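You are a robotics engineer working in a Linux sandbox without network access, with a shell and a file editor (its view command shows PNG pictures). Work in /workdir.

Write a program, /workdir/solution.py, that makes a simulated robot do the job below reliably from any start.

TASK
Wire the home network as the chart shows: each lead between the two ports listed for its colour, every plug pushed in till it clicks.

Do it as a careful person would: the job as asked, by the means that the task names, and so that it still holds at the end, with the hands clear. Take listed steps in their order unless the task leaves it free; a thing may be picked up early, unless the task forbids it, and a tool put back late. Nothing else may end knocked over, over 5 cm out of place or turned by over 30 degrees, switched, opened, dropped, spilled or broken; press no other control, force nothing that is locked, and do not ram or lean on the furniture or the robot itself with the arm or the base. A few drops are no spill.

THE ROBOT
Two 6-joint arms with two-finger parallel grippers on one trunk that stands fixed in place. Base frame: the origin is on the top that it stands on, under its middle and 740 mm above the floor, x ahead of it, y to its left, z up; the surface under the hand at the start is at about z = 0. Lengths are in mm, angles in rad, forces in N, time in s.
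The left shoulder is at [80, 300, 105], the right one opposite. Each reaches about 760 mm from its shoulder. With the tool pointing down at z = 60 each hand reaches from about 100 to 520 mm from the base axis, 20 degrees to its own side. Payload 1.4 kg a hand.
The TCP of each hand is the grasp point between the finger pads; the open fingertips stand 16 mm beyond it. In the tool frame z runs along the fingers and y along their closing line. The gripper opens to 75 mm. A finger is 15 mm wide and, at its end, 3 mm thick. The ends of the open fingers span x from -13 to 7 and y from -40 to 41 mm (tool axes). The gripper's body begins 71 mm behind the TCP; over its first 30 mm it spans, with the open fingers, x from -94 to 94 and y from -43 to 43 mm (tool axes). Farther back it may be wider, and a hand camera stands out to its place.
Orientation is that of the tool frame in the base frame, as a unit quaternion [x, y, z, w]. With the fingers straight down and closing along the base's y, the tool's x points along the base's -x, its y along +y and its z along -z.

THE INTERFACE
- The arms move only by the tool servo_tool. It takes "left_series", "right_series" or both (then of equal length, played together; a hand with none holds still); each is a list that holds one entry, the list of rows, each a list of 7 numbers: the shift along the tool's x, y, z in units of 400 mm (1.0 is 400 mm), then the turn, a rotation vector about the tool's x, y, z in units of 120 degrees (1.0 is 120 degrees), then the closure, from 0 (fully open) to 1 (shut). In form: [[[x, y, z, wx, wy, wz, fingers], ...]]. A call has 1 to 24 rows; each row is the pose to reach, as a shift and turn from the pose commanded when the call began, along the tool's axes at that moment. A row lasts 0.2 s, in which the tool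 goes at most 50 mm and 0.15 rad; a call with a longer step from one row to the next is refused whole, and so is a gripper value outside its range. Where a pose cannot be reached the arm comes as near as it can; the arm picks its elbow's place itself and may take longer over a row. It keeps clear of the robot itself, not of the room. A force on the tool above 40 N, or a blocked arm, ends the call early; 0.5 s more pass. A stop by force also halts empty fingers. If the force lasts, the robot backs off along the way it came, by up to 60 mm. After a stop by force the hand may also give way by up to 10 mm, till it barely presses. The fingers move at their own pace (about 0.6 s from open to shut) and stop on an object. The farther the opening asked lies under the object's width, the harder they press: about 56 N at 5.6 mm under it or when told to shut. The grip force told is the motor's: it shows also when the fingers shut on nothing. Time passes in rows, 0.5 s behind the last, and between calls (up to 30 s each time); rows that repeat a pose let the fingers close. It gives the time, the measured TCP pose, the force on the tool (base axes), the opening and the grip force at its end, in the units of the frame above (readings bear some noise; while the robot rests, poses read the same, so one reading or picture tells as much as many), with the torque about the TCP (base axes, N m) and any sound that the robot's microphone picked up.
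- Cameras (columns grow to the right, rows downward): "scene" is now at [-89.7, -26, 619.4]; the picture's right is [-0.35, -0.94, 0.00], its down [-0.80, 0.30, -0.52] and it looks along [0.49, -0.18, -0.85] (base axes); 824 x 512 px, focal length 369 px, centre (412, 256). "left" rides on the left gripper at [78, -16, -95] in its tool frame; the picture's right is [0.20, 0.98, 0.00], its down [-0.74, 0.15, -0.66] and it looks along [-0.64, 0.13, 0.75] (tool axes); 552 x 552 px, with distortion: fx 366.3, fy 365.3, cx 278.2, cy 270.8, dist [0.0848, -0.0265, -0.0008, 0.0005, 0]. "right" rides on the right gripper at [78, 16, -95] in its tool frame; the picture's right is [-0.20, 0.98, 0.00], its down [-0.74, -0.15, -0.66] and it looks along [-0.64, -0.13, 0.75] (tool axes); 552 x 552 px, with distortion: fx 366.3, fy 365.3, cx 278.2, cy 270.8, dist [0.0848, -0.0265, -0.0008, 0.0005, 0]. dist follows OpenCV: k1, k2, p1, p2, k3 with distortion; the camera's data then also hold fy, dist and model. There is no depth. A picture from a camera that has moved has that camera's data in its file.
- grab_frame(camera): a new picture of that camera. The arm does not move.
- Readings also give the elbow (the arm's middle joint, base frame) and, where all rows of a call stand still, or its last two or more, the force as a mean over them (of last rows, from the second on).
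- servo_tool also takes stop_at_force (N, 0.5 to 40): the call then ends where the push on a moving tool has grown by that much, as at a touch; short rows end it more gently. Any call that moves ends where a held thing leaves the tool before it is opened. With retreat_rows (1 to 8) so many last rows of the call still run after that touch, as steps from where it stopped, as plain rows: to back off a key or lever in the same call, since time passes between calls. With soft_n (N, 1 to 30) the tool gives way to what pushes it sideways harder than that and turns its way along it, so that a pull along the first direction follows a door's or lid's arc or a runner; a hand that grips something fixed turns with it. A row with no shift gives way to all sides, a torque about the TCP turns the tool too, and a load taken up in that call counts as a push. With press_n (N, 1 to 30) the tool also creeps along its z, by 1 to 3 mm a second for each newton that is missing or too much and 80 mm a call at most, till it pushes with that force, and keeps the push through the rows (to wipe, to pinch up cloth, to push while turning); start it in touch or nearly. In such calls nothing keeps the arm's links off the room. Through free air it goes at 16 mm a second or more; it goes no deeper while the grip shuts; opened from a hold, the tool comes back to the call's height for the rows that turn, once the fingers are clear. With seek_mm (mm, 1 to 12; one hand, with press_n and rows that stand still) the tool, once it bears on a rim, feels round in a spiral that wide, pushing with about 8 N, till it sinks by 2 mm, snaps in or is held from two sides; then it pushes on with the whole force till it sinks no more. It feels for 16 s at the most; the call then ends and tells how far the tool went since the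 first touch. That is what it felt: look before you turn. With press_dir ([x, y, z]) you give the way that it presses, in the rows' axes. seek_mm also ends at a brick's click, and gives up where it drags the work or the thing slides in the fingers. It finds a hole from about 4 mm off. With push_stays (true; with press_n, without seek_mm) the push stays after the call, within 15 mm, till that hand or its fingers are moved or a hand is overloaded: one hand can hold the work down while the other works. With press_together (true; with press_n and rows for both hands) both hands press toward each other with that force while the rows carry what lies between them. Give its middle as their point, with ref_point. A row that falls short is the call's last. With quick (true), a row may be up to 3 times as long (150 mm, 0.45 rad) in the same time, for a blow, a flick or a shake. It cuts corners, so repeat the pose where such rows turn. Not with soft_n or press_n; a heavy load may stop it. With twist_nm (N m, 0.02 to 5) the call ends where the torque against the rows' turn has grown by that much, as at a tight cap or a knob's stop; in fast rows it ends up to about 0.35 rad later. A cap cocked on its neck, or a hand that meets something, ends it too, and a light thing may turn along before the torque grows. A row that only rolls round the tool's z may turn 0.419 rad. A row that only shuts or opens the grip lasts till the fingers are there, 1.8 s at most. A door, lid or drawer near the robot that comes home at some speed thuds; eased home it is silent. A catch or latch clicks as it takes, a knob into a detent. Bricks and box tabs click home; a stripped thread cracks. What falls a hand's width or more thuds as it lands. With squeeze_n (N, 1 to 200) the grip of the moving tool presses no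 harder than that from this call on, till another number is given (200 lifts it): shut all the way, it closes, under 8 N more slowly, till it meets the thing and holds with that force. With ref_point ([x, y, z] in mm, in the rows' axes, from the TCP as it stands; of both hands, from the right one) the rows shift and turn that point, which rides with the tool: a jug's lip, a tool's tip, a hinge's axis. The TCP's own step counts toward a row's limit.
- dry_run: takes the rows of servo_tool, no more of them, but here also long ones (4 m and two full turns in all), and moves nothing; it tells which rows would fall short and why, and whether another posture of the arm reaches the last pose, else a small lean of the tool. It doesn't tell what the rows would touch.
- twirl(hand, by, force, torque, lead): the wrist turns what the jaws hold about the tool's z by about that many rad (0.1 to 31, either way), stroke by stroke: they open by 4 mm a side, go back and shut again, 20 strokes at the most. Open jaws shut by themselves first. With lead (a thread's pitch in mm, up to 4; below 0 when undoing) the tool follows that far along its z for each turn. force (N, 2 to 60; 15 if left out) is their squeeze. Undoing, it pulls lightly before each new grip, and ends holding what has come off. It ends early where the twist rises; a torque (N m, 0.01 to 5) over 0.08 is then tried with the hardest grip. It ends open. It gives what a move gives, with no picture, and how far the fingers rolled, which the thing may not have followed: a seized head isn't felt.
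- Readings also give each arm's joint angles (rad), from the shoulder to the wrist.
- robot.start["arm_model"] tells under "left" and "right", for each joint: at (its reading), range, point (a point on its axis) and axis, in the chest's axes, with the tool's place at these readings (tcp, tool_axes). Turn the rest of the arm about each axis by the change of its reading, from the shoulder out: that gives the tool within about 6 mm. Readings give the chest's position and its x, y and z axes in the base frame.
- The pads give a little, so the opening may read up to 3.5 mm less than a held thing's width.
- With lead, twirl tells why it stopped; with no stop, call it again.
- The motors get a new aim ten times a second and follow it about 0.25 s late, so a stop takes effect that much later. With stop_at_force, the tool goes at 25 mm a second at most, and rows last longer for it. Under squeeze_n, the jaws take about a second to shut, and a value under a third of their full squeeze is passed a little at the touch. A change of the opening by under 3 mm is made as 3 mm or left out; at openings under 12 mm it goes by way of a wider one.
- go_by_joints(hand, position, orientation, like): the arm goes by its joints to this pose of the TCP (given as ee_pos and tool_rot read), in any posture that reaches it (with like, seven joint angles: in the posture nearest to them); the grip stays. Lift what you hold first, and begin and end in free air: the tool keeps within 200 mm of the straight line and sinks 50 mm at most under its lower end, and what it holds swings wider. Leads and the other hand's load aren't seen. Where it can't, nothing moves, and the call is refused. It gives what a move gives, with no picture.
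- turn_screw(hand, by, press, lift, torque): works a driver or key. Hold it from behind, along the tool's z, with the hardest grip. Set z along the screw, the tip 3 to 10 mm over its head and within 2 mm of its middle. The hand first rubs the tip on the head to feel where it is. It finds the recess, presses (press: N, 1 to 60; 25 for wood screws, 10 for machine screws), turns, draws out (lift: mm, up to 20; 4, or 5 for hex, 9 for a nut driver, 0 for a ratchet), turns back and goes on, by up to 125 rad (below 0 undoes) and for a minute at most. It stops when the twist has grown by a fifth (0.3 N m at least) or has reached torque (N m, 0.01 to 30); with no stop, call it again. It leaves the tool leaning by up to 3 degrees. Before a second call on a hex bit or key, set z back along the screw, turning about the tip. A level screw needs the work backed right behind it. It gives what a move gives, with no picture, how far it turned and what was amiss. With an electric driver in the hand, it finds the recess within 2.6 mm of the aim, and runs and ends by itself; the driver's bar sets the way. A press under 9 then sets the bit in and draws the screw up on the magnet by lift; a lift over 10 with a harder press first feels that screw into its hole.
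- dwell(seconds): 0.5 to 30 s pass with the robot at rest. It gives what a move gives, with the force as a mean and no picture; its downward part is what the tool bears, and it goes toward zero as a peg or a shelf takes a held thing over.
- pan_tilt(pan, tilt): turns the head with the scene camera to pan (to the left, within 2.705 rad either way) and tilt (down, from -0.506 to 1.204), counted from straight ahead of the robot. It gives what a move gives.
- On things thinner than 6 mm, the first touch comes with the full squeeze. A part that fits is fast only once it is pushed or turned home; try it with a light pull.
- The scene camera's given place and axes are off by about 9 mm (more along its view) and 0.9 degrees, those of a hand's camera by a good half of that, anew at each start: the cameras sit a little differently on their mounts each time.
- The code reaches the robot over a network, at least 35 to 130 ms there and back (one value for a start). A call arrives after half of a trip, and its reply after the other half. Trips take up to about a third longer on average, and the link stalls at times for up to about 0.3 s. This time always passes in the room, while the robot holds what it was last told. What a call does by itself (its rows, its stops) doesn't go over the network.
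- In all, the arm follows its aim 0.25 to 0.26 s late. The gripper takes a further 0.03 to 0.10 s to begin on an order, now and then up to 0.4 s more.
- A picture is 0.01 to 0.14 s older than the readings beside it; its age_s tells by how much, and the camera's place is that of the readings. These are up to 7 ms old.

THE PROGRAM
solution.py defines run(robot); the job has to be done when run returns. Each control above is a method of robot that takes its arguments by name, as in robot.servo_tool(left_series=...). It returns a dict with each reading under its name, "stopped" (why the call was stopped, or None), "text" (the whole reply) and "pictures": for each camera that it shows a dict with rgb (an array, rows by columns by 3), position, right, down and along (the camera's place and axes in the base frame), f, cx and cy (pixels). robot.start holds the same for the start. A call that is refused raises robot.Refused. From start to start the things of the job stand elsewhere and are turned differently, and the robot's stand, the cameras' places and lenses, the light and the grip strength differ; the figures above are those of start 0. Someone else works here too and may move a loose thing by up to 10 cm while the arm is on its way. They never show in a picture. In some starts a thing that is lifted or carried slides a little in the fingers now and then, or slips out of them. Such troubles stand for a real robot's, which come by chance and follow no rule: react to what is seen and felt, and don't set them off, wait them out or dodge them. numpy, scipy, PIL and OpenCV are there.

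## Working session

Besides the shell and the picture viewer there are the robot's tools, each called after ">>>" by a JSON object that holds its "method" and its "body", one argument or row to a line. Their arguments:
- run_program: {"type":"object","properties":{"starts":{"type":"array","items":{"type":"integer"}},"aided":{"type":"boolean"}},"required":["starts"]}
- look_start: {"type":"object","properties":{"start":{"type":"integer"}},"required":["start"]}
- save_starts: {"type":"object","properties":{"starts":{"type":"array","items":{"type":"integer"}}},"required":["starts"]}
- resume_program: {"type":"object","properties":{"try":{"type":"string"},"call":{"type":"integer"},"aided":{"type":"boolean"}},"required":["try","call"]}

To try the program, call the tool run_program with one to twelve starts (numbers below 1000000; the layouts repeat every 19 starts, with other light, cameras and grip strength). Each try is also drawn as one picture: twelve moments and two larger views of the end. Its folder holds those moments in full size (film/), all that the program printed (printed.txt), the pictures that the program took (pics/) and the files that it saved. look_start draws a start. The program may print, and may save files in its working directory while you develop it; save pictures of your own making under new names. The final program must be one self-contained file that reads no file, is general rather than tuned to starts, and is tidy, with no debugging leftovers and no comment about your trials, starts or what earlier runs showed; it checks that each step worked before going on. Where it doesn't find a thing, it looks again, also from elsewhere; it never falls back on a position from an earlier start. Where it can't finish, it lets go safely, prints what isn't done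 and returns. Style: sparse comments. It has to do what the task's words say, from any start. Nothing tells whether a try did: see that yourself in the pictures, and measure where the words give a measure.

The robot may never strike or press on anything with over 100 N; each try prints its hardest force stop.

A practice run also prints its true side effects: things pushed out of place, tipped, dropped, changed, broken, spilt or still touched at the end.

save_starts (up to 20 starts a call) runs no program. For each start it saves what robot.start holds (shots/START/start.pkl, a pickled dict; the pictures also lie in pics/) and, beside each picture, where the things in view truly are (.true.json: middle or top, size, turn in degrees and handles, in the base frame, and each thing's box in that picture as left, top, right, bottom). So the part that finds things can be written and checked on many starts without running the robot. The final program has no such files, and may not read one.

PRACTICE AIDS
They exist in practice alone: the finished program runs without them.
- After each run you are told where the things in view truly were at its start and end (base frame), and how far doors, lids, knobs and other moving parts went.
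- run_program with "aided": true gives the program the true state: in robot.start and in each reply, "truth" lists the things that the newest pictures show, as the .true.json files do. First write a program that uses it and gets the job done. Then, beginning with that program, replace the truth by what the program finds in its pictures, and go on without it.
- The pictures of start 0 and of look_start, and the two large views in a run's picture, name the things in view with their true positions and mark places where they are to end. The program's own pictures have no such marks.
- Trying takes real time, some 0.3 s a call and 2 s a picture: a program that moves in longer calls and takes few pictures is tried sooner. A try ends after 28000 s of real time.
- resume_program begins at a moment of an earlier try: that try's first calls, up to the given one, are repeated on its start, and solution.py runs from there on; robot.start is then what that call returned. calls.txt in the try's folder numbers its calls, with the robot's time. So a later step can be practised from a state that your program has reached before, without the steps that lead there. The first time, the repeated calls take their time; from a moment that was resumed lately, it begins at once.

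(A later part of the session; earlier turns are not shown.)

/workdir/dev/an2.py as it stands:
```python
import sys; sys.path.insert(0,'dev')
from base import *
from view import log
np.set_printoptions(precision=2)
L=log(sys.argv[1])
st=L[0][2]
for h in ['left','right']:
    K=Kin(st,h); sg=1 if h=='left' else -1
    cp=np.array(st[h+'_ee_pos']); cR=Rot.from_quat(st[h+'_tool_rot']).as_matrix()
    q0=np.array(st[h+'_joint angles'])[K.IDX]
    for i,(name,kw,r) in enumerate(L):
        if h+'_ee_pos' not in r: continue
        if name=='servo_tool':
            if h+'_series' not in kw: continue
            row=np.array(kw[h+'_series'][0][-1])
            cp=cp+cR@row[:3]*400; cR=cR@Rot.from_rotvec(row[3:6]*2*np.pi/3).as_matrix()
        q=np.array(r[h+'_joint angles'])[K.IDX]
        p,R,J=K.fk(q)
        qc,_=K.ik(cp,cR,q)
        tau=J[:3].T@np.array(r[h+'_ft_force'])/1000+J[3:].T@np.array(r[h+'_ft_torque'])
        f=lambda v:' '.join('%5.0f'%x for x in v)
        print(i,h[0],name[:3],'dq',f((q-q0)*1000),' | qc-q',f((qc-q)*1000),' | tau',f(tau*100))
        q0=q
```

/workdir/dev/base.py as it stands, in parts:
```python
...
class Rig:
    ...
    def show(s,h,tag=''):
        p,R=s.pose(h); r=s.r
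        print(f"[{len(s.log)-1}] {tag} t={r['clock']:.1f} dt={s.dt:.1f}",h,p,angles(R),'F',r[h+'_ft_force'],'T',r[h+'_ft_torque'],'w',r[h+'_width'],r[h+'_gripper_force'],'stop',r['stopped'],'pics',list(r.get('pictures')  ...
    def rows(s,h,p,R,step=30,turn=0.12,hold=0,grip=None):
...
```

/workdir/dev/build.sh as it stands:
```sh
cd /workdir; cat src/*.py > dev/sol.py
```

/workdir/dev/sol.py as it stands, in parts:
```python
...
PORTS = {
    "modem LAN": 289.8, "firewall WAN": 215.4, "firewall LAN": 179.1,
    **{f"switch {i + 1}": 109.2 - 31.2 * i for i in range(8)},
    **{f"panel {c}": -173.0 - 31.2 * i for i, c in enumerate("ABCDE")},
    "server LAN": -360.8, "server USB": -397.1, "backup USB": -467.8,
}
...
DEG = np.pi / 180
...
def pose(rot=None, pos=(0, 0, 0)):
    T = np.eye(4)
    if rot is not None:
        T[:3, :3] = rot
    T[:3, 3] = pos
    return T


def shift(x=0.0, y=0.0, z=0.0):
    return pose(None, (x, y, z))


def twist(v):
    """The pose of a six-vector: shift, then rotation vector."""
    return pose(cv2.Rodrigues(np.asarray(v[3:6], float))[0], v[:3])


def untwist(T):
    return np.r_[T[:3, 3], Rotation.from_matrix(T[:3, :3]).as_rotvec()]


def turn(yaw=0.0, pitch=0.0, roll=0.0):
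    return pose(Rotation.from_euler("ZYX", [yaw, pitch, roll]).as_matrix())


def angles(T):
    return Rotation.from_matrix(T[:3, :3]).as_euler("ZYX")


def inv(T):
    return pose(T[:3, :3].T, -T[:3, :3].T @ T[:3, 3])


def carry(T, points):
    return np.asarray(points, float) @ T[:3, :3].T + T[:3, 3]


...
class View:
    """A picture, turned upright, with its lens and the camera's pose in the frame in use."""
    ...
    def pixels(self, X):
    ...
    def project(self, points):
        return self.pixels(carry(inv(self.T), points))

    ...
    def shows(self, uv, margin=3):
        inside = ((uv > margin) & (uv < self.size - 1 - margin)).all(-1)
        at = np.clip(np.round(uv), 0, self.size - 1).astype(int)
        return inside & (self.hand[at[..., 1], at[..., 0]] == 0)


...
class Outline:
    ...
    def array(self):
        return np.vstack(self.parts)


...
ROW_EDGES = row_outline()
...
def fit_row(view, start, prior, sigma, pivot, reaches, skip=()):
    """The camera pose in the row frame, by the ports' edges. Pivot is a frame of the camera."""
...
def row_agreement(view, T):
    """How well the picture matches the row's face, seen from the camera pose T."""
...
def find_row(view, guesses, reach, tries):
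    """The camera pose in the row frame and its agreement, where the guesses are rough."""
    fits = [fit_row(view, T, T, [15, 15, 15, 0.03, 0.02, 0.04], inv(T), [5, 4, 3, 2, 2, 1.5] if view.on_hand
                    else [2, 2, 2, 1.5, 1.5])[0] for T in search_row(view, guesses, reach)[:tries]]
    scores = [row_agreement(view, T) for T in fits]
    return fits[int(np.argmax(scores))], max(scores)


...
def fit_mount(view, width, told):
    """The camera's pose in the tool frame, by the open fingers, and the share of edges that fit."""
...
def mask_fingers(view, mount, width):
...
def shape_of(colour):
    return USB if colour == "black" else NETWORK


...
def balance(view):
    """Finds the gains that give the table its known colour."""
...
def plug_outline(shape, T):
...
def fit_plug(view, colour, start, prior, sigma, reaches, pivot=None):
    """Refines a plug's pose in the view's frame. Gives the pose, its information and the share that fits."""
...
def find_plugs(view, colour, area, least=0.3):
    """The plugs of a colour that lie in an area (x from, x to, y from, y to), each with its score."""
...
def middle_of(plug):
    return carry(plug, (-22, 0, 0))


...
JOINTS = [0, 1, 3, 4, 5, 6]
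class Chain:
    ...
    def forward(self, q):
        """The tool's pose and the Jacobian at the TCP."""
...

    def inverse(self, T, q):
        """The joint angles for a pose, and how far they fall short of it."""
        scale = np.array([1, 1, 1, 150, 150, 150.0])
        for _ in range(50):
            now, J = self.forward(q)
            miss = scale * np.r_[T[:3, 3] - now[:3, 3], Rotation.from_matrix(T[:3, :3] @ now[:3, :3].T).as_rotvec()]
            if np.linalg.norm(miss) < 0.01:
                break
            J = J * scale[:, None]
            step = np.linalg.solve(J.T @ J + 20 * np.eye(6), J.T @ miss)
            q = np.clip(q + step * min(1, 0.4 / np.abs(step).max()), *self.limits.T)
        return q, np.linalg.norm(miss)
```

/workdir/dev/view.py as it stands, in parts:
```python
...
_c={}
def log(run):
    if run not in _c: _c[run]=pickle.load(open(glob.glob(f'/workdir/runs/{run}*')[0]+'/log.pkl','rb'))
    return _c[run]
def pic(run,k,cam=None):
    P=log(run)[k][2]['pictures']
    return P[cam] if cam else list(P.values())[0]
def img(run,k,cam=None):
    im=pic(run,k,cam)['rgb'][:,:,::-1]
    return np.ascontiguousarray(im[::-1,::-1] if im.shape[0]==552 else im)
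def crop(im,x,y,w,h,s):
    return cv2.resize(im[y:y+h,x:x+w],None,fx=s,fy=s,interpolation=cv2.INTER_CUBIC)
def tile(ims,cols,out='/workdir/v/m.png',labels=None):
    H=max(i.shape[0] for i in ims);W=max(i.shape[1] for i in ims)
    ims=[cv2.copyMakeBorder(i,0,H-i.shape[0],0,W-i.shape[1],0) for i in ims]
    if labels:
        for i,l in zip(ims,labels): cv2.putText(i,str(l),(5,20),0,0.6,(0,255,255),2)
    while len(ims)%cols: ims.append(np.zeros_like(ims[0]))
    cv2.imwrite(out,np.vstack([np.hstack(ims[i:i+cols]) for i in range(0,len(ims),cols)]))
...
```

```bash
cd /workdir; ls runs/007_start0 runs/007_start0/pics | head -40; df -h /workdir /tmp; cat runs/007_start0/calls.txt | head; cd dev; python3 an2.py 005 | head -70
```

```text
runs/007_start0:
calls.txt
film
film.png
log.pkl
pics
printed.txt
solution.py

runs/007_start0/pics:
000_left.json
000_left.png
000_right.json
000_right.png
000_scene.json
000_scene.png
005_left.json
005_left.png
007_left.json
007_left.png
009_left.json
009_left.png
012_left.json
012_left.png
014_scene.json
014_scene.png
020_right.json
020_right.png
022_right.json
022_right.png
024_right.json
024_right.png
027_right.json
027_right.png
029_scene.json
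029_scene.png
034_scene.json
034_scene.png
036_scene.json
036_scene.png
Filesystem      Size  Used Avail Use% Mounted on
/dev/vda        252G  1.7G   80G   3% /
/dev/vda        252G  1.7G   80G   3% /
1 1.4 s servo_tool
2 5.4 s servo_tool
3 6.6 s servo_tool
4 6.7 s grab_frame
5 8.1 s servo_tool
6 8.2 s grab_frame
7 9.6 s servo_tool
8 9.6 s grab_frame
9 11.0 s servo_tool
10 11.1 s grab_frame
0 l sta dq     0     0     0     0     0     0  | qc-q     1     1    -1     1    -0     1  | tau    -7    -6    -9    -4     1    -1
1 l ser dq   514   -40   199  -480   173   484  | qc-q     2    17     4   -15    13     3  | tau   -17   -28    38    59     5   -13
2 l dwe dq     0     0     0     0     0     0  | qc-q     2    17     4   -15    13     3  | tau   -15     7    63    61     3   -11
4 l ser dq     1     3     0     0     5     1  | qc-q     6    19     9   -10    13     7  | tau    -4   -50   -13    19    -5    -3
6 l ser dq     4     4     1     0     3     7  | qc-q     7    20    13    -5    15     5  | tau   -13   -99   -75    -7     1    -9
8 l ser dq     2     3     9     0     2     0  | qc-q    10    22     9     0    18    10  | tau   -29  -106   -82   -11    10    -6
10 l ser dq     8     7     2     0    11     9  | qc-q     7    20    12     5    12     6  | tau   -37   -75   -46     0    12    -8
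12 l ser dq     2     4     5     0     0     2  | qc-q    10    21    12    10    17     9  | tau     7   -74   -60   -15    -1    -6
14 l ser dq     9     3     9     2     7     3  | qc-q     6    23     8    13    15    11  | tau   -18   -99   -76   -13     5    -9
16 l ser dq     3    11    -2     9     7     6  | qc-q     8    17    15     9    13    10  | tau   -43   -69   -24    16    15    -8
18 l ser dq     6     2     4     5     7     7  | qc-q     7    20    16     9    11     8  | tau   -42   -84   -63   -11    14    -5
20 l ser dq     5     7     8     5     3     3  | qc-q     7    18    13     9    13    10  | tau    11   -55   -19    17    -6    -3
22 l ser dq     5     1     6     4     7     9  | qc-q     7    22    12    10    11     6  | tau   -21   -69   -36     5     9    -6
24 l dwe dq     0     0     1     0     0     0  | qc-q     7    22    11    10    11     6  | tau   -31   -88   -50     7    10    -8
25 l ser dq    -2     2     0     0     0     0  | qc-q     4    15     6     5     6     1  | tau   -21   -17    21    29     8    -7
27 l ser dq    -2     0     0     0     0     0  | qc-q     1    10     1     0     1    -4  | tau    12     6     8     2   -10     3
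29 l ser dq    -3     0     0     0     0     0  | qc-q    -1     5    -4    -5    -4    -9  | tau   -20     1    62    60     6    -5
31 l ser dq     0    -2     0    -4    -2    -7  | qc-q    -6     2    -9    -6    -7    -7  | tau    23   -10   -13    -4    -9    10
33 l ser dq    -9     0     0    -3    -2    -4  | qc-q    -2    -3   -14    -8   -10    -8  | tau    24    32    10    -7    -9     7
35 l ser dq    -1     0    -1    -2    -3    -7  | qc-q    -6    -8   -18   -11   -12    -6  | tau    -0    69    87    39    -1     4
37 l ser dq    -2     0    -9     0    -2    -1  | qc-q    -9   -13   -14   -16   -15   -10  | tau    10    82   104    51    -1     3
39 l ser dq    -7     0    -7    -3   -10    -9  | qc-q    -7   -18   -12   -18   -10    -6  | tau    46   121   115    35   -20     7
41 l ser dq    -2     0    -2    -2     0     0  | qc-q   -10   -23   -15   -21   -15   -11  | tau    25    85    77    24   -10     3
43 l ser dq   -10     0    -7    -9    -9   -11  | qc-q    -5   -28   -13   -17   -11    -5  | tau     8    87    45    -7    -1     3
45 l ser dq    -6    -3    -3    -5    -7    -1  | qc-q    -4   -30   -15   -17    -9    -9  | tau    35    78    11   -33   -11     9
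47 l ser dq     0    -7    -2   -11     0    -2  | qc-q    -9   -28   -18   -11   -14   -12  | tau    24    84    55     3   -10     5
49 l ser dq    -7    -2   -11     0    -9    -9  | qc-q    -7   -31   -12   -16   -10    -8  | tau    19   117    81     7    -8     9
51 l ser dq    -3    -9    -3    -7    -1     0  | qc-q    -9   -27   -14   -14   -14   -13  | tau    19    77    33    -8    -5     7
53 l ser dq    -7    -1    -7    -5    -6   -12  | qc-q    -7   -31   -12   -14   -13    -6  | tau    41    73    32    -8   -13     8
55 l ser dq    -7   -14     2   -10    -7     0  | qc-q    -5   -22   -19    -9   -11   -11  | tau    50    98    51    -7   -16     6
57 l dwe dq     0     0     0     0    -1     0  | qc-q    -5   -22   -19    -9   -10   -11  | tau    22   114    67     2     0     1
58 l ser dq     0     0     0     0     1     0  | qc-q     0   -17   -14    -4    -6    -6  | tau    10    36   -12   -30    -4    10
60 l ser dq     5     0    -2     1     0     0  | qc-q     0   -12    -7     0    -1    -1  | tau    -8    78    81    28    -5     2
62 l ser dq     0     1     2     0     0     2  | qc-q     5    -8    -4     5     4     2  | tau   -14    34    -7   -29     5     1
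64 l ser dq     4     0     0     2     2     0  | qc-q     6    -3     1     8     7     7  | tau   -12    11    30    17     4    -2
66 l ser dq     5     0     0     4     0     8  | qc-q     6     2     6     9    12     4  | tau   -21   -12    -9    -4     6    -7
68 l ser dq     2     0     3     0     2     0  | qc-q     9     7     8    14    15     9  | tau    -2   -70  -131   -87    -5     7
70 l ser dq     7     0     4     5     3     7  | qc-q     7    12     9    14    17     7  | tau    -7   -72   -62   -18     1    -3
72 l ser dq     5     0    10     2     9     2  | qc-q     7    17     4    17    13    10  | tau    -0   -68   -82   -40    -5     2
74 l ser dq     2     0     0     7     2     7  | qc-q    10    22     9    15    16     8  | tau   -27   -67   -66   -24    10    -7
76 l ser dq     8     4     7     5     7     2  | qc-q     7    23     7    15    14    11  | tau   -22   -91   -31    21     5   -11
78 l ser dq     6    10     0     9     5     9  | qc-q     6    18    12    11    14     7  | tau   -18   -51   -26     2     7    -9
80 l ser dq     5     0     9     1     7     1  | qc-q     6    23     8    15    12    11  | tau   -61   -99   -66    -5    22    -7
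82 l dwe dq     0     0     0     0     0     0  | qc-q     6    23     8    15    12    11  | tau   -24   -68   -67   -22    10    -3
83 l ser dq   -89   -61   -66   -76   -68   -75  | qc-q    -5   -16   -26    -9   -20   -14  | tau     1   101    58     4     3     7
84 l dwe dq     0     0    -2     0    -7    -5  | qc-q    -5   -16   -24    -9   -13    -9  | tau    28   121   126    54    -8     6
85 l dwe dq     0     0     0     0     0     0  | qc-q    -5   -16   -24    -9   -13    -9  | tau    20    88    72    18    -5     7
86 l dwe dq     0     0     0     0     0     0  | qc-q    -5   -16   -24    -9   -13    -9  | tau    -0    83    97    48     5    -2
88 l ser dq    85    65    73    73    66    75  | qc-q    10    19     3    18    21    16  | tau   -18   -80   -43     6     7    -8
89 l dwe dq     0     0     0     2     4     5  | qc-q    10    19     3    16    17    11  | tau    -5   -60   -48   -10    -3    -6
90 l dwe dq     0     0     0     0     0     0  | qc-q    10    19     3    16    17    11  | tau   -15   -57   -31     5     2    -5
91 l dwe dq     0     0     0     0     0     0  | qc-q    10    19     3    16    17    11  | tau   -11   -39   -23    -2     2    -6
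93 l ser dq   -85   -61   -87   -68   -68   -76  | qc-q    -5   -20   -10   -16   -15   -13  | tau    -3    92    58     5     6     2
94 l dwe dq     0     0     2    -2    -2    -4  | qc-q    -5   -20   -12   -14   -13    -9  | tau    41    38   -17   -35   -11    14
95 l dwe dq     0     0     0     0     0     0  | qc-q    -5   -20   -12   -14   -13    -9  | tau    23    62    13   -18    -6    11
96 l dwe dq     0     0     0     0     0     0  | qc-q    -5   -20   -12   -14   -13    -9  | tau    16    42     5   -15    -2     3
98 l ser dq    94    64    80    68    72    80  | qc-q     1    16     8    18    15    11  | tau   -15   -88   -68   -15     4    -6
99 l dwe dq     0     0     0     2     3     4  | qc-q     1    16     8    16    12     7  | tau   -34   -50   -38   -11    10    -5
100 l dwe dq     0     0     0     0     0     0  | qc-q     1    16     8    16    12     7  | tau    11   -59   -43    -8    -8    -2
101 l dwe dq     0     0     0     0     0     0  | qc-q     1    16     8    16    12     7  | tau   -28   -82   -77   -27     8    -5
0 r sta dq     0     0     0     0     0     0  | qc-q     1    -1     1    -2    -0     1  | tau    -6    -6   -13    -9     3    -2
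2 r dwe dq     1     0     0     0     0     0  | qc-q    -0    -1     1    -2    -0     1  | tau    11    -2     5     5     1     0
24 r dwe dq     0     0     0     0     0     0  | qc-q    -0    -1     1    -2    -0     1  | tau     7    -2   -14   -15    -4    -0
57 r dwe dq     0     0     0     0     0     0  | qc-q    -0    -1     1    -2    -0     1  | tau   -20   -34   -38   -11    10    -4
82 r dwe dq     0     0     0     0     0     0  | qc-q    -0    -1     1    -2    -0     1  | tau     8     9     9     4    -1    -0
84 r dwe dq     0     0     0     0     0     0  | qc-q    -0    -1     1    -2    -0     1  | tau   -16     9    13     6     8    -7
85 r dwe dq     0     0     0     0     0     0  | qc-q    -0    -1     1    -2    -0     1  | tau    23   -18   -30   -16   -10     3
86 r dwe dq     0     0     0     0     0     0  | qc-q    -0    -1     1    -2    -0     1  | tau   -41    -9   -15    -8    20    -5
89 r dwe dq     0     0     0     0     0     0  | qc-q    -0    -1     1    -2    -0     1  | tau   -15    -6    -1     5     8    -4
90 r dwe dq     0     0     0     0     0     0  | qc-q    -0    -1     1    -2    -0     1  | tau    10    -8   -16   -10    -6     1
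```

```bash
cd /workdir/src; cat > f_arm.py <<'E'


# ---------------------------------------------------------------- an arm

LAG = np.array([7, 21, 12, 13, 13, 8]) * 1e-3
STIFFNESS = np.array([80, 80, 80, 11, 11, 11]) * 1e3
OPEN = 75.0
DOWN = pose(np.diag([-1.0, 1.0, -1.0]))
# Spreads of the base's place, the joints' zeros, the tool's place and a part that changes from pose to pose.
DOUBT = np.r_[14, 8, 3, 0.005, 0.005, 0.025, [0.035] * 6, [1.0] * 3, [0.008] * 3, [1.3] * 3, [0.005] * 3]
PLAY = np.r_[[0.7] * 3, [0.003] * 3]


def hand_pose(position, yaw=0.0, tilt=0.0):
    """The tool with its fingers leaning forward by tilt."""
    return shift(*position) @ turn(yaw, -tilt) @ DOWN


class Arm:
    """Moves the fingers to poses in the row frame, and learns from the ports where they truly are."""

    def __init__(self, robot, side, base):
        self.robot, self.side, self.base = robot, side, base
        self.chain = Chain(robot.start["arm_model"][side], np.array(robot.start["chest position"]))
        self.note(robot.start)
        self.aim = self.q.copy()
        self.opening = OPEN
        self.told_mount = inv(self.chain.forward(self.q)[0]) @ View(robot.start["pictures"][side]).told
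        self.mount = self.told_mount
        self.error, self.doubt = np.zeros(24), np.diag(DOUBT ** 2)
        self.sighted_at = self.tool()

    def note(self, reply):
        self.reply = reply
        self.width = reply[self.side + "_width"]
        q = np.array(reply[self.side + "_joint angles"])[JOINTS]
        T, J = self.chain.forward(q)
        miss = np.array(reply[self.side + "_ee_pos"]) - T[:3, 3]
        self.q = q + J[:3].T @ np.linalg.solve(J[:3] @ J[:3].T + 1e4 * np.eye(3), miss)

    def tool(self, q=None, error=None):
        q, e = self.q if q is None else q, self.error if error is None else error
        return twist(e[:6]) @ self.base @ self.chain.forward(q + e[6:12])[0] @ twist(e[12:18] + e[18:])

    def joints(self, tool, near=None):
        """The readings at which the fingers are at this pose, and how far they fall short."""
        e = self.error
        T = inv(twist(e[:6]) @ self.base) @ tool @ inv(twist(e[12:18] + e[18:]))
        return self.chain.inverse(T, self.q if near is None else near, e[6:12])

    def reaches(self, tool):
        q, short = self.joints(tool, self.chain.at)
        return short < 0.5 and np.minimum(q - self.chain.limits[:, 0], self.chain.limits[:, 1] - q).min() > 0.04

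    def play(self, aims, **options):
        """Sends joint aims as rows, in as many calls as they need."""
        closure = float(np.clip(1 - self.opening / OPEN, 0, 1))
        for first in range(0, len(aims), 24):
            part = aims[first:first + 24]
            origin = inv(self.chain.forward(self.aim)[0])
            rows = [[*map(float, untwist(origin @ self.chain.forward(q)[0]) / ([400] * 3 + [120 * DEG] * 3)), closure]
                    for q in part]
            self.note(self.robot.servo_tool(**{self.side + "_series": [rows]}, **options))
            self.aim = part[-1]
            if self.reply["stopped"]:
                self.aim = self.q.copy()
                return False
        return True

    def move(self, *targets, pace=30.0, rest=2):
        """Goes through these poses in straight lines, leading each joint by what its friction takes."""
        here, q = self.tool(), self.q
        lead = np.clip(self.aim - q, -1.5 * LAG, 1.5 * LAG)
        aims = []
        for target in targets:
            way, spin = target[:3, 3] - here[:3, 3], untwist(inv(here) @ target)[3:]
            count = int(max(np.linalg.norm(way) / pace, np.linalg.norm(spin) / min(0.09, pace / 250))) + 1
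            for k in np.arange(1, count + 1) / count:
                step = self.joints(shift(*k * way) @ here @ twist(np.r_[0, 0, 0, k * spin]), q)[0]
                moving = np.abs(step - q) > 0.0012
                lead = np.where(moving, np.clip(lead + 25 * (step - q), -LAG, LAG), lead)
                aims.append(np.clip(step + lead, *self.chain.limits.T))
                q = step
            here = target
        return self.play(self.spaced(aims) + aims[-1:] * rest)

    def spaced(self, aims):
        """The aims with more between them where a row would be too long."""
        out, last = [], self.aim
        for q in aims:
            d = untwist(inv(self.chain.forward(last)[0]) @ self.chain.forward(q)[0])
            count = int(max(np.linalg.norm(d[:3]) / 45, np.linalg.norm(d[3:]) / 0.135)) + 1
            out += [last + (q - last) * (k + 1) / count for k in range(count)]
            last = q
        return out

    def grip(self, opening, rows=3, **options):
        self.opening = opening
        return self.play([self.aim] * rows, **options)

    def look(self):
        view = View(self.robot.grab_frame(camera=self.side)["pictures"][self.side])
        view.T = self.tool() @ self.mount
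        mask_fingers(view, self.mount, self.width)
        balance(view)
        return view

    def expect(self):
        """How the errors show in the tool's pose, and the spread of that pose."""
        here = self.tool()
        keep = np.r_[np.ones(18), [np.exp(-np.linalg.norm(here[:3, 3] - self.sighted_at[:3, 3]) / 120)] * 6]
        self.error = self.error * keep
        self.doubt = self.doubt * np.outer(keep, keep) + np.diag((1 - keep ** 2) * DOUBT ** 2)
        self.sighted_at = here = self.tool()
        H = np.array([untwist(inv(here) @ self.tool(error=self.error + 1e-5 * e)) / 1e-5 for e in np.eye(24)]).T
        return H, H @ self.doubt @ H.T + np.diag(PLAY ** 2)

    def sight(self, view, start=None, skip=()):
        """Sets the view's pose by the ports that it shows, and learns from that."""
        H, spread = self.expect()
        view.T = self.tool() @ self.mount
        wide = np.sqrt(np.diag(spread)[:3].sum()) > 4
        T, info, edges, good = fit_row(view, view.T if start is None else start, view.T, spread, inv(self.mount),
                                       [8, 6, 4, 3, 2, 1.5] if wide else [6, 4, 3, 2, 1.5], skip)
        if good.sum() < max(14, 0.5 * len(good)):
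            return False
        gain = self.doubt @ H.T @ np.linalg.inv(spread)
        self.error = self.error + gain @ untwist(inv(self.tool()) @ T @ inv(self.mount))
        self.doubt = self.doubt - gain @ (spread - np.linalg.inv(info)) @ gain.T
        view.T = T
        return True
E
python3 - <<'E'
s=open('/workdir/src/e_kin.py').read()
s=s.replace('def inverse(self, T, q):','def inverse(self, T, q, zeros):').replace('now, J = self.forward(q)\n            miss','now, J = self.forward(q + zeros)\n            miss')
open('/workdir/src/e_kin.py','w').write(s)
E
cd ../dev; cat > trace.py <<'E'
import pickle,time,sys,numpy as np
np.set_printoptions(precision=2,suppress=True,linewidth=220)
class Proxy:
    def __init__(s,robot):
        s._r=robot; s.start=robot.start; s.Refused=robot.Refused; s.log=[]; s.n=0
        s.f=open('log.pkl','wb'); s.put(('start',None,robot.start))
    def put(s,e):
        pickle.dump(e,s.f); s.f.flush(); s.n+=1
    def __getattr__(s,name):
        fn=getattr(s._r,name)
        def call(**kw):
            r=fn(**kw); s.last=r
            rr={k:v for k,v in r.items() if k not in('truth',)}
            if rr.get('pictures'):
                import cv2
                for p in r['pictures'].values(): p['index']=s.n
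                rr['pictures']={c:{**p,'rgb':cv2.imencode('.png',p['rgb'],[cv2.IMWRITE_PNG_COMPRESSION,1])[1]} for c,p in r['pictures'].items()}
            s.put((name,kw,rr))
            return r
        return call
E
python3 - <<'E'
s=open('/workdir/dev/view.py').read()
s=s.replace('''    if run not in _c: _c[run]=pickle.load(open(glob.glob(f'/workdir/runs/{run}*')[0]+'/log.pkl','rb'))
''','''    if run not in _c:
        f=open(glob.glob(f'/workdir/runs/{run}*')[0]+'/log.pkl','rb');L=[]
        try:
            while 1: L.append(pickle.load(f))
        except (EOFError,pickle.UnpicklingError): pass
        _c[run]=L[0] if isinstance(L[0],list) else L
''')
s=s.replace('''    return P[cam] if cam else list(P.values())[0]
''','''    p=P[cam] if cam else list(P.values())[0]
    if p['rgb'].ndim<3: p={**p,'rgb':cv2.imdecode(p['rgb'],1)}
    return p
''')
open('/workdir/dev/view.py','w').write(s)
E
sh build.sh
cat > exp.py <<'E'
from sol import *
from trace_ import Proxy
import pickle
def f6(T): return np.r_[T[:3,3],angles(T)/DEG]
def calibrate(arm,ys):
    views=[]
    for i,(x,y,z,yaw,tilt) in enumerate(ys):
        arm.move(hand_pose((x,y,z),yaw*DEG,tilt*DEG),rest=3)
        v=arm.look();v.q=arm.q;views.append(v)
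    top=View(arm.robot.start['pictures'][arm.side]);top.rgb=np.max([v.rgb for v in views]+[top.rgb],0)
    arm.mount,share=fit_mount(top,arm.width,arm.told_mount);print('mount',untwist(inv(arm.told_mount)@arm.mount)*[1,1,1,57,57,57],share,arm.mount[:3,3])
    q=arm.q
    for i,v in enumerate(views):
        arm.q=v.q;v.hand[:]=0;mask_fingers(v,arm.mount,arm.width);g=arm.tool()@arm.mount;st=None
        if i<2:
            at=shift(*g[:3,3])
            st,sc=find_row(v,[at@turn(a*DEG,0,b*DEG)@shift(dx)@inv(at)@g for a in(-4,0,4) for b in(-3,0,3) for dx in(-15,0,15)],(40,30),6);print('agree',sc)
        ok=arm.sight(v,st);print(i,ok,row_agreement(v,v.T),untwist(inv(g@inv(arm.mount))@v.T@inv(arm.mount))*[1,1,1,57,57,57])
    arm.q=q;print('err',arm.error[:3],arm.error[3:12]/DEG,arm.error[12:15])
def setup(robot):
    robot.pan_tilt(pan=0.0,tilt=0.95)
    v=View(robot.grab_frame(camera='scene')['pictures']['scene'])
    v.T,sc=find_row(v,[turn(a*DEG)@shift(-x,-60)@v.told for a in(-4,-2,0,2,4) for x in range(370,551,20)],(160,15),12);balance(v)
    b=v.T@inv(v.told);base=shift(b[0,3]+b[2,3],b[1,3])@turn(angles(b)[0]);print('row',sc,f6(inv(base)))
    return v,base
def grasp_pose(plug,tilt,along=-31,z=0.8):
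    yaw=angles(plug)[0];p=carry(plug,(along,0,0))
    return hand_pose((p[0],p[1],z),yaw,tilt)@shift(-5,0,-16)
def settle(arm,T,n=3,tol=1.0):
    for i in range(n):
        e=untwist(inv(T)@arm.tool())
        if np.linalg.norm(e[:3])<tol:break
        arm.move(T,pace=8)
        print('   settle',e*[1,1,1,57,57,57],'->',untwist(inv(T)@arm.tool())*[1,1,1,57,57,57])
def see_plug(arm,colour,P,sig=(4,4,1.5,.05,.05,.15),reaches=(10,7,5,3,2,1.5)):
    v=arm.look();ok=arm.sight(v)
    P,info,e,good=fit_plug(v,colour,P,P,sig,reaches)
    print(arm.robot.n-1,'plug',ok,f6(P),good.sum(),len(good),'sd',np.sqrt(np.diag(np.linalg.inv(info)))*[1,1,1,57,57,57],'in tool',f6(inv(v.T@inv(arm.mount))@P)[:3])
    arm.robot.put(('plug',arm.robot.n-1,dict(T=v.T,P=P,colour=colour,mount=arm.mount,width=arm.width)))
    return v,P
def pick(arm,colour,P,tilt=28*DEG):
    arm.opening=40
    m=middle_of(P);yaw=angles(P)[0]
    arm.move(hand_pose((m[0]-10,m[1],75),yaw,15*DEG),rest=3)
    v=arm.look();print('sight',arm.sight(v))
    F=find_plugs(v,colour,(m[0]-50,m[0]+50,m[1]-50,m[1]+50));print([(round(s,2),f6(T)) for s,T in F])
    P=min(F,key=lambda f:np.linalg.norm(middle_of(f[1])-m))[1]
    P,info,e,good=fit_plug(v,colour,P,P,(4,4,1.5,.05,.05,.15),(6,4,3,2,1.5));print(f6(P),good.sum(),len(good))
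    arm.opening=26
    arm.move(shift(0,0,18)@grasp_pose(P,tilt),rest=3)
    v,P=see_plug(arm,colour,P)
    P=arm.tool()@arm.mount@inv(v.T)@P
    G=grasp_pose(P,tilt);settle(arm,shift(0,0,18)@G,2)
    arm.move(G,pace=6);settle(arm,G,2)
    v,P=see_plug(arm,colour,P)
    arm.grip(0,5);print('width',arm.width,arm.reply[arm.side+'_gripper_force'])
    v,P=see_plug(arm,colour,P)
    H=inv(v.T@inv(arm.mount))@P
    arm.move(shift(-10,0,40)@arm.tool(),pace=12)
    return H
def see_held(arm,colour,H):
    v=arm.look();ok=arm.sight(v);G=v.T@inv(arm.mount)
    P,info,e,good=fit_plug(v,colour,G@H,G@H,(2,1,2,.03,.08,.03),(8,5,3,2,1.5))
    H=inv(G)@P
    print(arm.robot.n-1,'held',ok,f6(P),good.sum(),len(good),'sd',np.sqrt(np.diag(np.linalg.inv(info)))*[1,1,1,57,57,57],'in tool',f6(DOWN@H),'w',arm.width,'model',f6(arm.tool()@H)[:3])
    arm.robot.put(('plug',arm.robot.n-1,dict(T=v.T,P=P,colour=colour,mount=arm.mount,width=arm.width)))
    return v,P,H
E
mv trace.py trace_.py
cat > /workdir/solution.py <<'E'
import sys
sys.path.insert(0,'/workdir/dev')
from exp import *
def run(robot):
    robot=Proxy(robot)
    sv,base=setup(robot)
    arm=Arm(robot,'left',base)
    calibrate(arm,[(-110,170,85,0,25),(-70,60,65,15,30),(-150,100,120,-15,15),(-70,260,65,-10,28)])
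    P=max(find_plugs(sv,'orange',(-330,0,-540,480))[:2],key=lambda f:f[1][1,3])[1]
    H=pick(arm,'orange',P)
    y=PORTS['switch 4']
    v,P,H=see_held(arm,'orange',H)
    arm.move(shift(-25,y,27)@inv(H),pace=15,rest=3)
    v,P,H=see_held(arm,'orange',H)
    T=shift(-6,y,27)@inv(H);arm.move(T,pace=6);settle(arm,T)
    v,P,H=see_held(arm,'orange',H)
    pickle.dump((arm.error,arm.doubt,arm.mount,arm.told_mount,arm.aim,base,H),open('/workdir/dev/state.pkl','wb'))
    for x in(-3,0,3,6,9,12,15):
        arm.move(shift(x,y,27)@inv(H),pace=4)
        print(x,f6(arm.tool()@H),arm.reply['left_ft_force'],(arm.aim-arm.q)*1000,[l for l in arm.reply['text'].split('\n') if 'sound' in l or 'click' in l])
        see_held(arm,'orange',H)
E
```

```text
(no output)
```

>>> {"method": "run_program", "body": {
  "starts": [0]
}}

```text
start 0: the program ran to its end; ended at 50 s after 45 calls; force stops 0; side effects: net orange lead a is still touched; picture: runs/008_start0/film.png
truly, at the start (base frame, mm): red patch lead middle [334.0, 148.0, 3.0]; red plug middle [429.0, 173.0, 6.0], turned -87.0 degrees; red plug middle [431.0, 133.0, 6.0], turned -87.0 degrees; yellow patch lead middle [327.0, 272.0, 3.0]; yellow plug middle [419.0, 305.0, 6.0], turned -83.0 degrees; yellow plug middle [424.0, 265.0, 6.0], turned -83.0 degrees; green patch lead middle [349.0, -147.0, 3.0]; green plug middle [441.0, -82.0, 6.0], turned -65.0 degrees; green plug middle [458.0, -118.0, 6.0], turned -65.0 degrees; orange patch lead middle [284.0, 70.0, 3.0]; orange plug middle [396.0, 84.0, 6.0], turned -93.0 degrees; orange plug middle [394.0, 44.0, 6.0], turned -93.0 degrees; blue patch lead middle [275.0, 3.0, 3.0]; blue plug middle [388.0, 8.0, 6.0], turned -98.0 degrees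; blue plug middle [383.0, -32.0, 6.0], turned -98.0 degrees; pink patch lead middle [210.0, -282.0, 3.0]
truly, at the end (base frame, mm): red patch lead middle [334.0, 148.0, 3.0]; red plug middle [429.0, 173.0, 6.0], turned -87.0 degrees; red plug middle [431.0, 133.0, 6.0], turned -87.0 degrees; yellow patch lead middle [327.0, 272.0, 3.0]; green patch lead middle [349.0, -147.0, 3.0]; green plug middle [441.0, -82.0, 6.0], turned -65.0 degrees; green plug middle [458.0, -118.0, 6.0], turned -65.0 degrees; orange patch lead middle [355.0, 29.0, 10.0]; orange plug middle [467.0, 10.0, 28.0], turned -90.0 degrees; orange plug middle [458.0, 31.0, 6.0], turned -80.0 degrees; blue patch lead middle [276.0, 2.0, 3.0]; blue plug middle [389.0, 7.0, 6.0], turned -94.0 degrees; blue plug middle [383.0, -32.0, 6.0], turned -98.0 degrees; pink patch lead middle [210.0, -282.0, 3.0]; pink plug middle [312.0, -235.0, 6.0], turned -76.0 degrees; pink plug middle [322.0, -274.0, 6.0], turned -76.0 degrees
 [ 27.49   0.44 -28.65  -0.26  26.14  -1.43] w 12.9 model [-26.79  17.5   24.26]
   settle [ 2.85  3.15  0.56 -0.43  0.36  0.15] -> [ 4.49  0.43  0.13 -0.05  0.59  0.2 ]
   settle [ 4.49  0.43  0.13 -0.05  0.59  0.2 ] -> [ 1.56  2.02  0.96 -0.27  0.3   0.03]
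   settle [ 1.56  2.02  0.96 -0.27  0.3   0.03] -> [ 2.89 -0.07  0.05 -0.2   0.23  0.33]
36 held True [-8.47 14.69 25.2  -0.43  0.15  0.27] 13 13 sd [1.4  0.23 0.74 1.38 0.61 0.53] in tool [ 27.59   0.37 -28.73  -0.54  26.06  -1.51] w 12.9 model [-8.49 14.95 25.34]
-3 [-5.13 18.74 25.34 -0.01  0.69  0.17] [-6.8, 5.3, -1.2] [ -2.56  24.74 -20.6    7.54  -6.34  -5.05] []
39 held True [-6.06 16.93 25.41 -0.08  0.56  0.07] 13 13 sd [1.39 0.23 0.74 1.38 0.61 0.53] in tool [ 27.73   0.51 -28.86  -0.36  25.93  -1.62] w 12.9 model [-5.47 17.99 25.36]
0 [-3.06 17.39 25.6  -0.09  0.43  0.41] [-5.0, 4.8, -0.7] [ -3.88  25.1  -21.48   2.74  12.36  -4.51] []
42 held True [-3.01 16.05 25.15  0.18  0.76 -0.24] 12 12 sd [1.46 0.54 0.77 1.39 0.63 1.32] in tool [ 28.19   0.54 -29.38  -0.07  26.39  -1.95] w 12.9 model [-2.53 17.02 25.24]
3 [ 1.78 17.42 25.01  0.11  0.23  0.31] [-4.9, 3.9, -0.6] [ -6.49  21.7  -19.37   2.58  10.38  -8.69] []
45 held True [ 2.06 16.37 24.52  0.31  0.62 -0.27] 12 12 sd [1.46 0.54 0.77 1.39 0.63 1.32] in tool [ 28.11   0.53 -29.34  -0.23  26.47  -1.97] w 12.9 model [ 2.34 17.15 24.64]
6 [ 3.76 17.   24.41 -0.13  0.73  0.23] [-4.4, 3.0, 0.0] [ -5.53  18.53 -13.45   5.02  -7.12  -5.92] []
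48 held True [ 3.3  16.74 24.01  0.07  2.97  0.63] 12 12 sd [1.44 0.55 0.75 1.38 0.59 1.32] in tool [ 27.09   0.63 -29.17  -0.34  28.29  -1.1 ] w 12.9 model [ 3.44 17.12 23.88]
9 [ 4.24 16.98 24.88 -0.2   0.85  0.55] [-7.0, 3.7, -0.3] [ -9.95  22.23 -16.88 -26.81  14.88  -5.86] []
51 held True [ 3.59 16.78 23.94  0.08  3.11  0.69] 11 11 sd [1.46 0.57 0.77 1.41 0.62 1.36] in tool [ 27.18   0.73 -29.37  -0.24  28.3   -1.23] w 12.9 model [ 3.98 17.21 24.08]
12 [ 4.29 16.91 24.84 -0.35  1.14  0.78] [-10.2, 6.5, -1.4] [-13.64  25.78 -21.15 -32.98  16.36  -8.89] []
54 held True [ 3.62 16.74 23.95 -0.24  3.5   1.19] 11 11 sd [1.46 0.57 0.77 1.42 0.62 1.36] in tool [ 27.15   0.71 -29.38  -0.38  28.39  -1.07] w 12.9 model [ 4.03 17.16 24.05]
15 [ 4.22 16.85 24.75 -0.46  1.66  1.23] [-8.4, 3.9, 0.5] [-17.7   23.2  -13.72 -50.25  16.59 -10.53] []
57 held True [ 3.82 16.83 23.94 -0.05  3.88  1.44] 9 11 sd [1.46 0.57 0.78 1.42 0.63 1.37] in tool [ 27.23   0.81 -29.5   -0.13  28.31  -1.14] w 12.9 model [ 4.14 17.24 23.92]
```

```bash
cd /workdir/dev; head -40 ../runs/008_start0/printed.txt; cat > ov.py <<'E'
# overlay of logged plug fits: python3 ov.py RUN cols scale [ks]
from sol import *
from view import log,pic,tile,crop
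import sys
def draw(run,k,d,sc=3,half=70,mask=True):
    v=View(pic(run,k));v.T=d['T'];mask_fingers(v,d['mount'],d['width']);sh=shape_of(d['colour'])
    T=inv(v.T)@d['P'];e=plug_outline(sh,T);uv=v.pixels(carry(T,e[:,:3]));c=v.project(middle_of(d['P']))
    x,y=np.clip((c-half).astype(int),0,552-2*half)
    im=crop(v.rgb[:,:,::-1].astype(np.uint8),x,y,2*half,2*half,sc)
    pt=lambda u:tuple(np.round((u-[x,y]+.5)*sc-.5).astype(int))
    for u,s in zip(uv,v.shows(uv)): cv2.circle(im,pt(u),1,(255,0,255) if s else (0,255,255),-1)
    for u in v.project(ROW_EDGES[:,:3]): cv2.circle(im,pt(u),1,(0,255,0),-1)
    if mask:
        for cc in cv2.findContours(v.hand,cv2.RETR_LIST,cv2.CHAIN_APPROX_NONE)[0]:
            for u in cc[::3,0]: cv2.circle(im,pt(u),0,(255,255,0),-1)
    return im
if __name__=='__main__':
    run=sys.argv[1];L=log(run);E=[(k,d) for n,k,d in L if n=='plug']
    ks=[]
    for a in sys.argv[4:]:
        lo,_,hi=a.partition('-');ks+=range(int(lo),int(hi or lo)+1)
    if ks:E=[e for e in E if e[0] in ks]
    tile([draw(run,k,d,float(sys.argv[3])) for k,d in E],int(sys.argv[2]),labels=[k for k,d in E])
E
python3 ov.py 008 4 3
```

```text
row 0.6765988 [504.96   1.28   0.     0.39   0.     0.  ]
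mount [ 2.98 -0.5   3.75  0.67  0.59  0.04] 0.9166666666666666 [ 76.11 -18.82 -92.47]
agree 0.7643502
0 True 0.7639056 [-9.87  7.41  4.42 -0.2   0.09 -4.13]
agree 0.7781174
1 True 0.77751124 [ 2.59 -1.21 -1.    0.23 -0.12  0.02]
2 True 0.77361816 [ 0.61  0.04 -0.62 -0.39  0.27  0.13]
3 True 0.75748456 [-1.92 -0.57 -0.36  0.35  0.01 -0.05]
err [5.2  3.08 0.28] [ 0.07 -0.02 -0.45 -1.18  0.49 -0.68  0.25 -0.25  3.22] [-0.04 -0.01  0.04]
sight True
[(np.float32(1.0), array([-68.82,  89.28,   6.  ,  -2.95,   0.  ,   0.  ])), (np.float32(1.0), array([-71.12,  49.23,   6.  ,  -3.38,   0.  ,   0.  ]))]
[-69.74  89.11   5.35  -3.27  -1.35  -0.24] 59 59
14 plug True [-69.11  88.94   5.13  -3.57  -1.03  -0.27] 51 52 sd [0.71 0.11 0.44 0.72 0.45 0.22] in tool [-17.52  -1.98  41.92]
   settle [ 1.14  1.7   0.25 -0.2   0.37 -0.44] -> [-0.2   1.01  0.42 -0.05 -0.01  0.03]
   settle [-0.2   1.01  0.42 -0.05 -0.01  0.03] -> [ 0.36  0.76  0.02 -0.16  0.04 -0.13]
   settle [ 3.2   1.6  -1.43 -0.55  0.84  0.26] -> [ 2.54  3.23 -0.74 -0.53  0.92  0.01]
   settle [ 2.54  3.23 -0.74 -0.53  0.92  0.01] -> [ 3.37  1.59 -1.51 -0.55  0.86  0.33]
21 plug True [-68.28  88.81   4.91  -4.12  -0.95  -1.16] 43 49 sd [0.78 0.12 0.36 0.82 0.38 0.24] in tool [-28.3   -2.03  28.64]
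width 12.9 55.7
24 plug True [-66.56  89.44   4.82  -1.74  -1.01  -1.95] 12 12 sd [1.97 1.12 1.   2.01 0.68 2.86] in tool [-27.99   0.4   29.13]
27 held True [-79.47  91.38  42.46  -2.09  -0.79  -1.22] 12 12 sd [1.46 0.53 0.74 1.39 0.62 1.34] in tool [ 27.44   0.56 -28.51   1.9   26.1   -0.82] w 12.9 model [-79.37  91.37  42.69]
30 held True [-26.73  17.52  24.13  -2.15   0.49   0.62] 13 13 sd [1.41 0.2  0.74 1.38 0.61 0.54] in tool [ 27.49   0.44 -28.65  -0.26  26.14  -1.43] w 12.9 model [-26.79  17.5   24.26]
   settle [ 2.85  3.15  0.56 -0.43  0.36  0.15] -> [ 4.49  0.43  0.13 -0.05  0.59  0.2 ]
   settle [ 4.49  0.43  0.13 -0.05  0.59  0.2 ] -> [ 1.56  2.02  0.96 -0.27  0.3   0.03]
   settle [ 1.56  2.02  0.96 -0.27  0.3   0.03] -> [ 2.89 -0.07  0.05 -0.2   0.23  0.33]
36 held True [-8.47 14.69 25.2  -0.43  0.15  0.27] 13 13 sd [1.4  0.23 0.74 1.38 0.61 0.53] in tool [ 27.59   0.37 -28.73  -0.54  26.06  -1.51] w 12.9 model [-8.49 14.95 25.34]
-3 [-5.13 18.74 25.34 -0.01  0.69  0.17] [-6.8, 5.3, -1.2] [ -2.56  24.74 -20.6    7.54  -6.34  -5.05] []
39 held True [-6.06 16.93 25.41 -0.08  0.56  0.07] 13 13 sd [1.39 0.23 0.74 1.38 0.61 0.53] in tool [ 27.73   0.51 -28.86  -0.36  25.93  -1.62] w 12.9 model [-5.47 17.99 25.36]
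0 [-3.06 17.39 25.6  -0.09  0.43  0.41] [-5.0, 4.8, -0.7] [ -3.88  25.1  -21.48   2.74  12.36  -4.51] []
42 held True [-3.01 16.05 25.15  0.18  0.76 -0.24] 12 12 sd [1.46 0.54 0.77 1.39 0.63 1.32] in tool [ 28.19   0.54 -29.38  -0.07  26.39  -1.95] w 12.9 model [-2.53 17.02 25.24]
3 [ 1.78 17.42 25.01  0.11  0.23  0.31] [-4.9, 3.9, -0.6] [ -6.49  21.7  -19.37   2.58  10.38  -8.69] []
45 held True [ 2.06 16.37 24.52  0.31  0.62 -0.27] 12 12 sd [1.46 0.54 0.77 1.39 0.63 1.32] in tool [ 28.11   0.53 -29.34  -0.23  26.47  -1.97] w 12.9 model [ 2.34 17.15 24.64]
6 [ 3.76 17.   24.41 -0.13  0.73  0.23] [-4.4, 3.0, 0.0] [ -5.53  18.53 -13.45   5.02  -7.12  -5.92] []
48 held True [ 3.3  16.74 24.01  0.07  2.97  0.63] 12 12 sd [1.44 0.55 0.75 1.38 0.59 1.32] in tool [ 27.09   0.63 -29.17  -0.34  28.29  -1.1 ] w 12.9 model [ 3.44 17.12 23.88]
9 [ 4.24 16.98 24.88 -0.2   0.85  0.55] [-7.0, 3.7, -0.3] [ -9.95  22.23 -16.88 -26.81  14.88  -5.86] []
51 held True [ 3.59 16.78 23.94  0.08  3.11  0.69] 11 11 sd [1.46 0.57 0.77 1.41 0.62 1.36] in tool [ 27.18   0.73 -29.37  -0.24  28.3   -1.23] w 12.9 model [ 3.98 17.21 24.08]
12 [ 4.29 16.91 24.84 -0.35  1.14  0.78] [-10.2, 6.5, -1.4] [-13.64  25.78 -21.15 -32.98  16.36  -8.89] []
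54 held True [ 3.62 16.74 23.95 -0.24  3.5   1.19] 11 11 sd [1.46 0.57 0.77 1.42 0.62 1.36] in tool [ 27.15   0.71 -29.38  -0.38  28.39  -1.07] w 12.9 model [ 4.03 17.16 24.05]
15 [ 4.22 16.85 24.75 -0.46  1.66  1.23] [-8.4, 3.9, 0.5] [-17.7   23.2  -13.72 -50.25  16.59 -10.53] []
57 held True [ 3.82 16.83 23.94 -0.05  3.88  1.44] 9 11 sd [1.46 0.57 0.78 1.42 0.63 1.37] in tool [ 27.23   0.81 -29.5   -0.13  28.31  -1.14] w 12.9 model [ 4.14 17.24 23.92]
```

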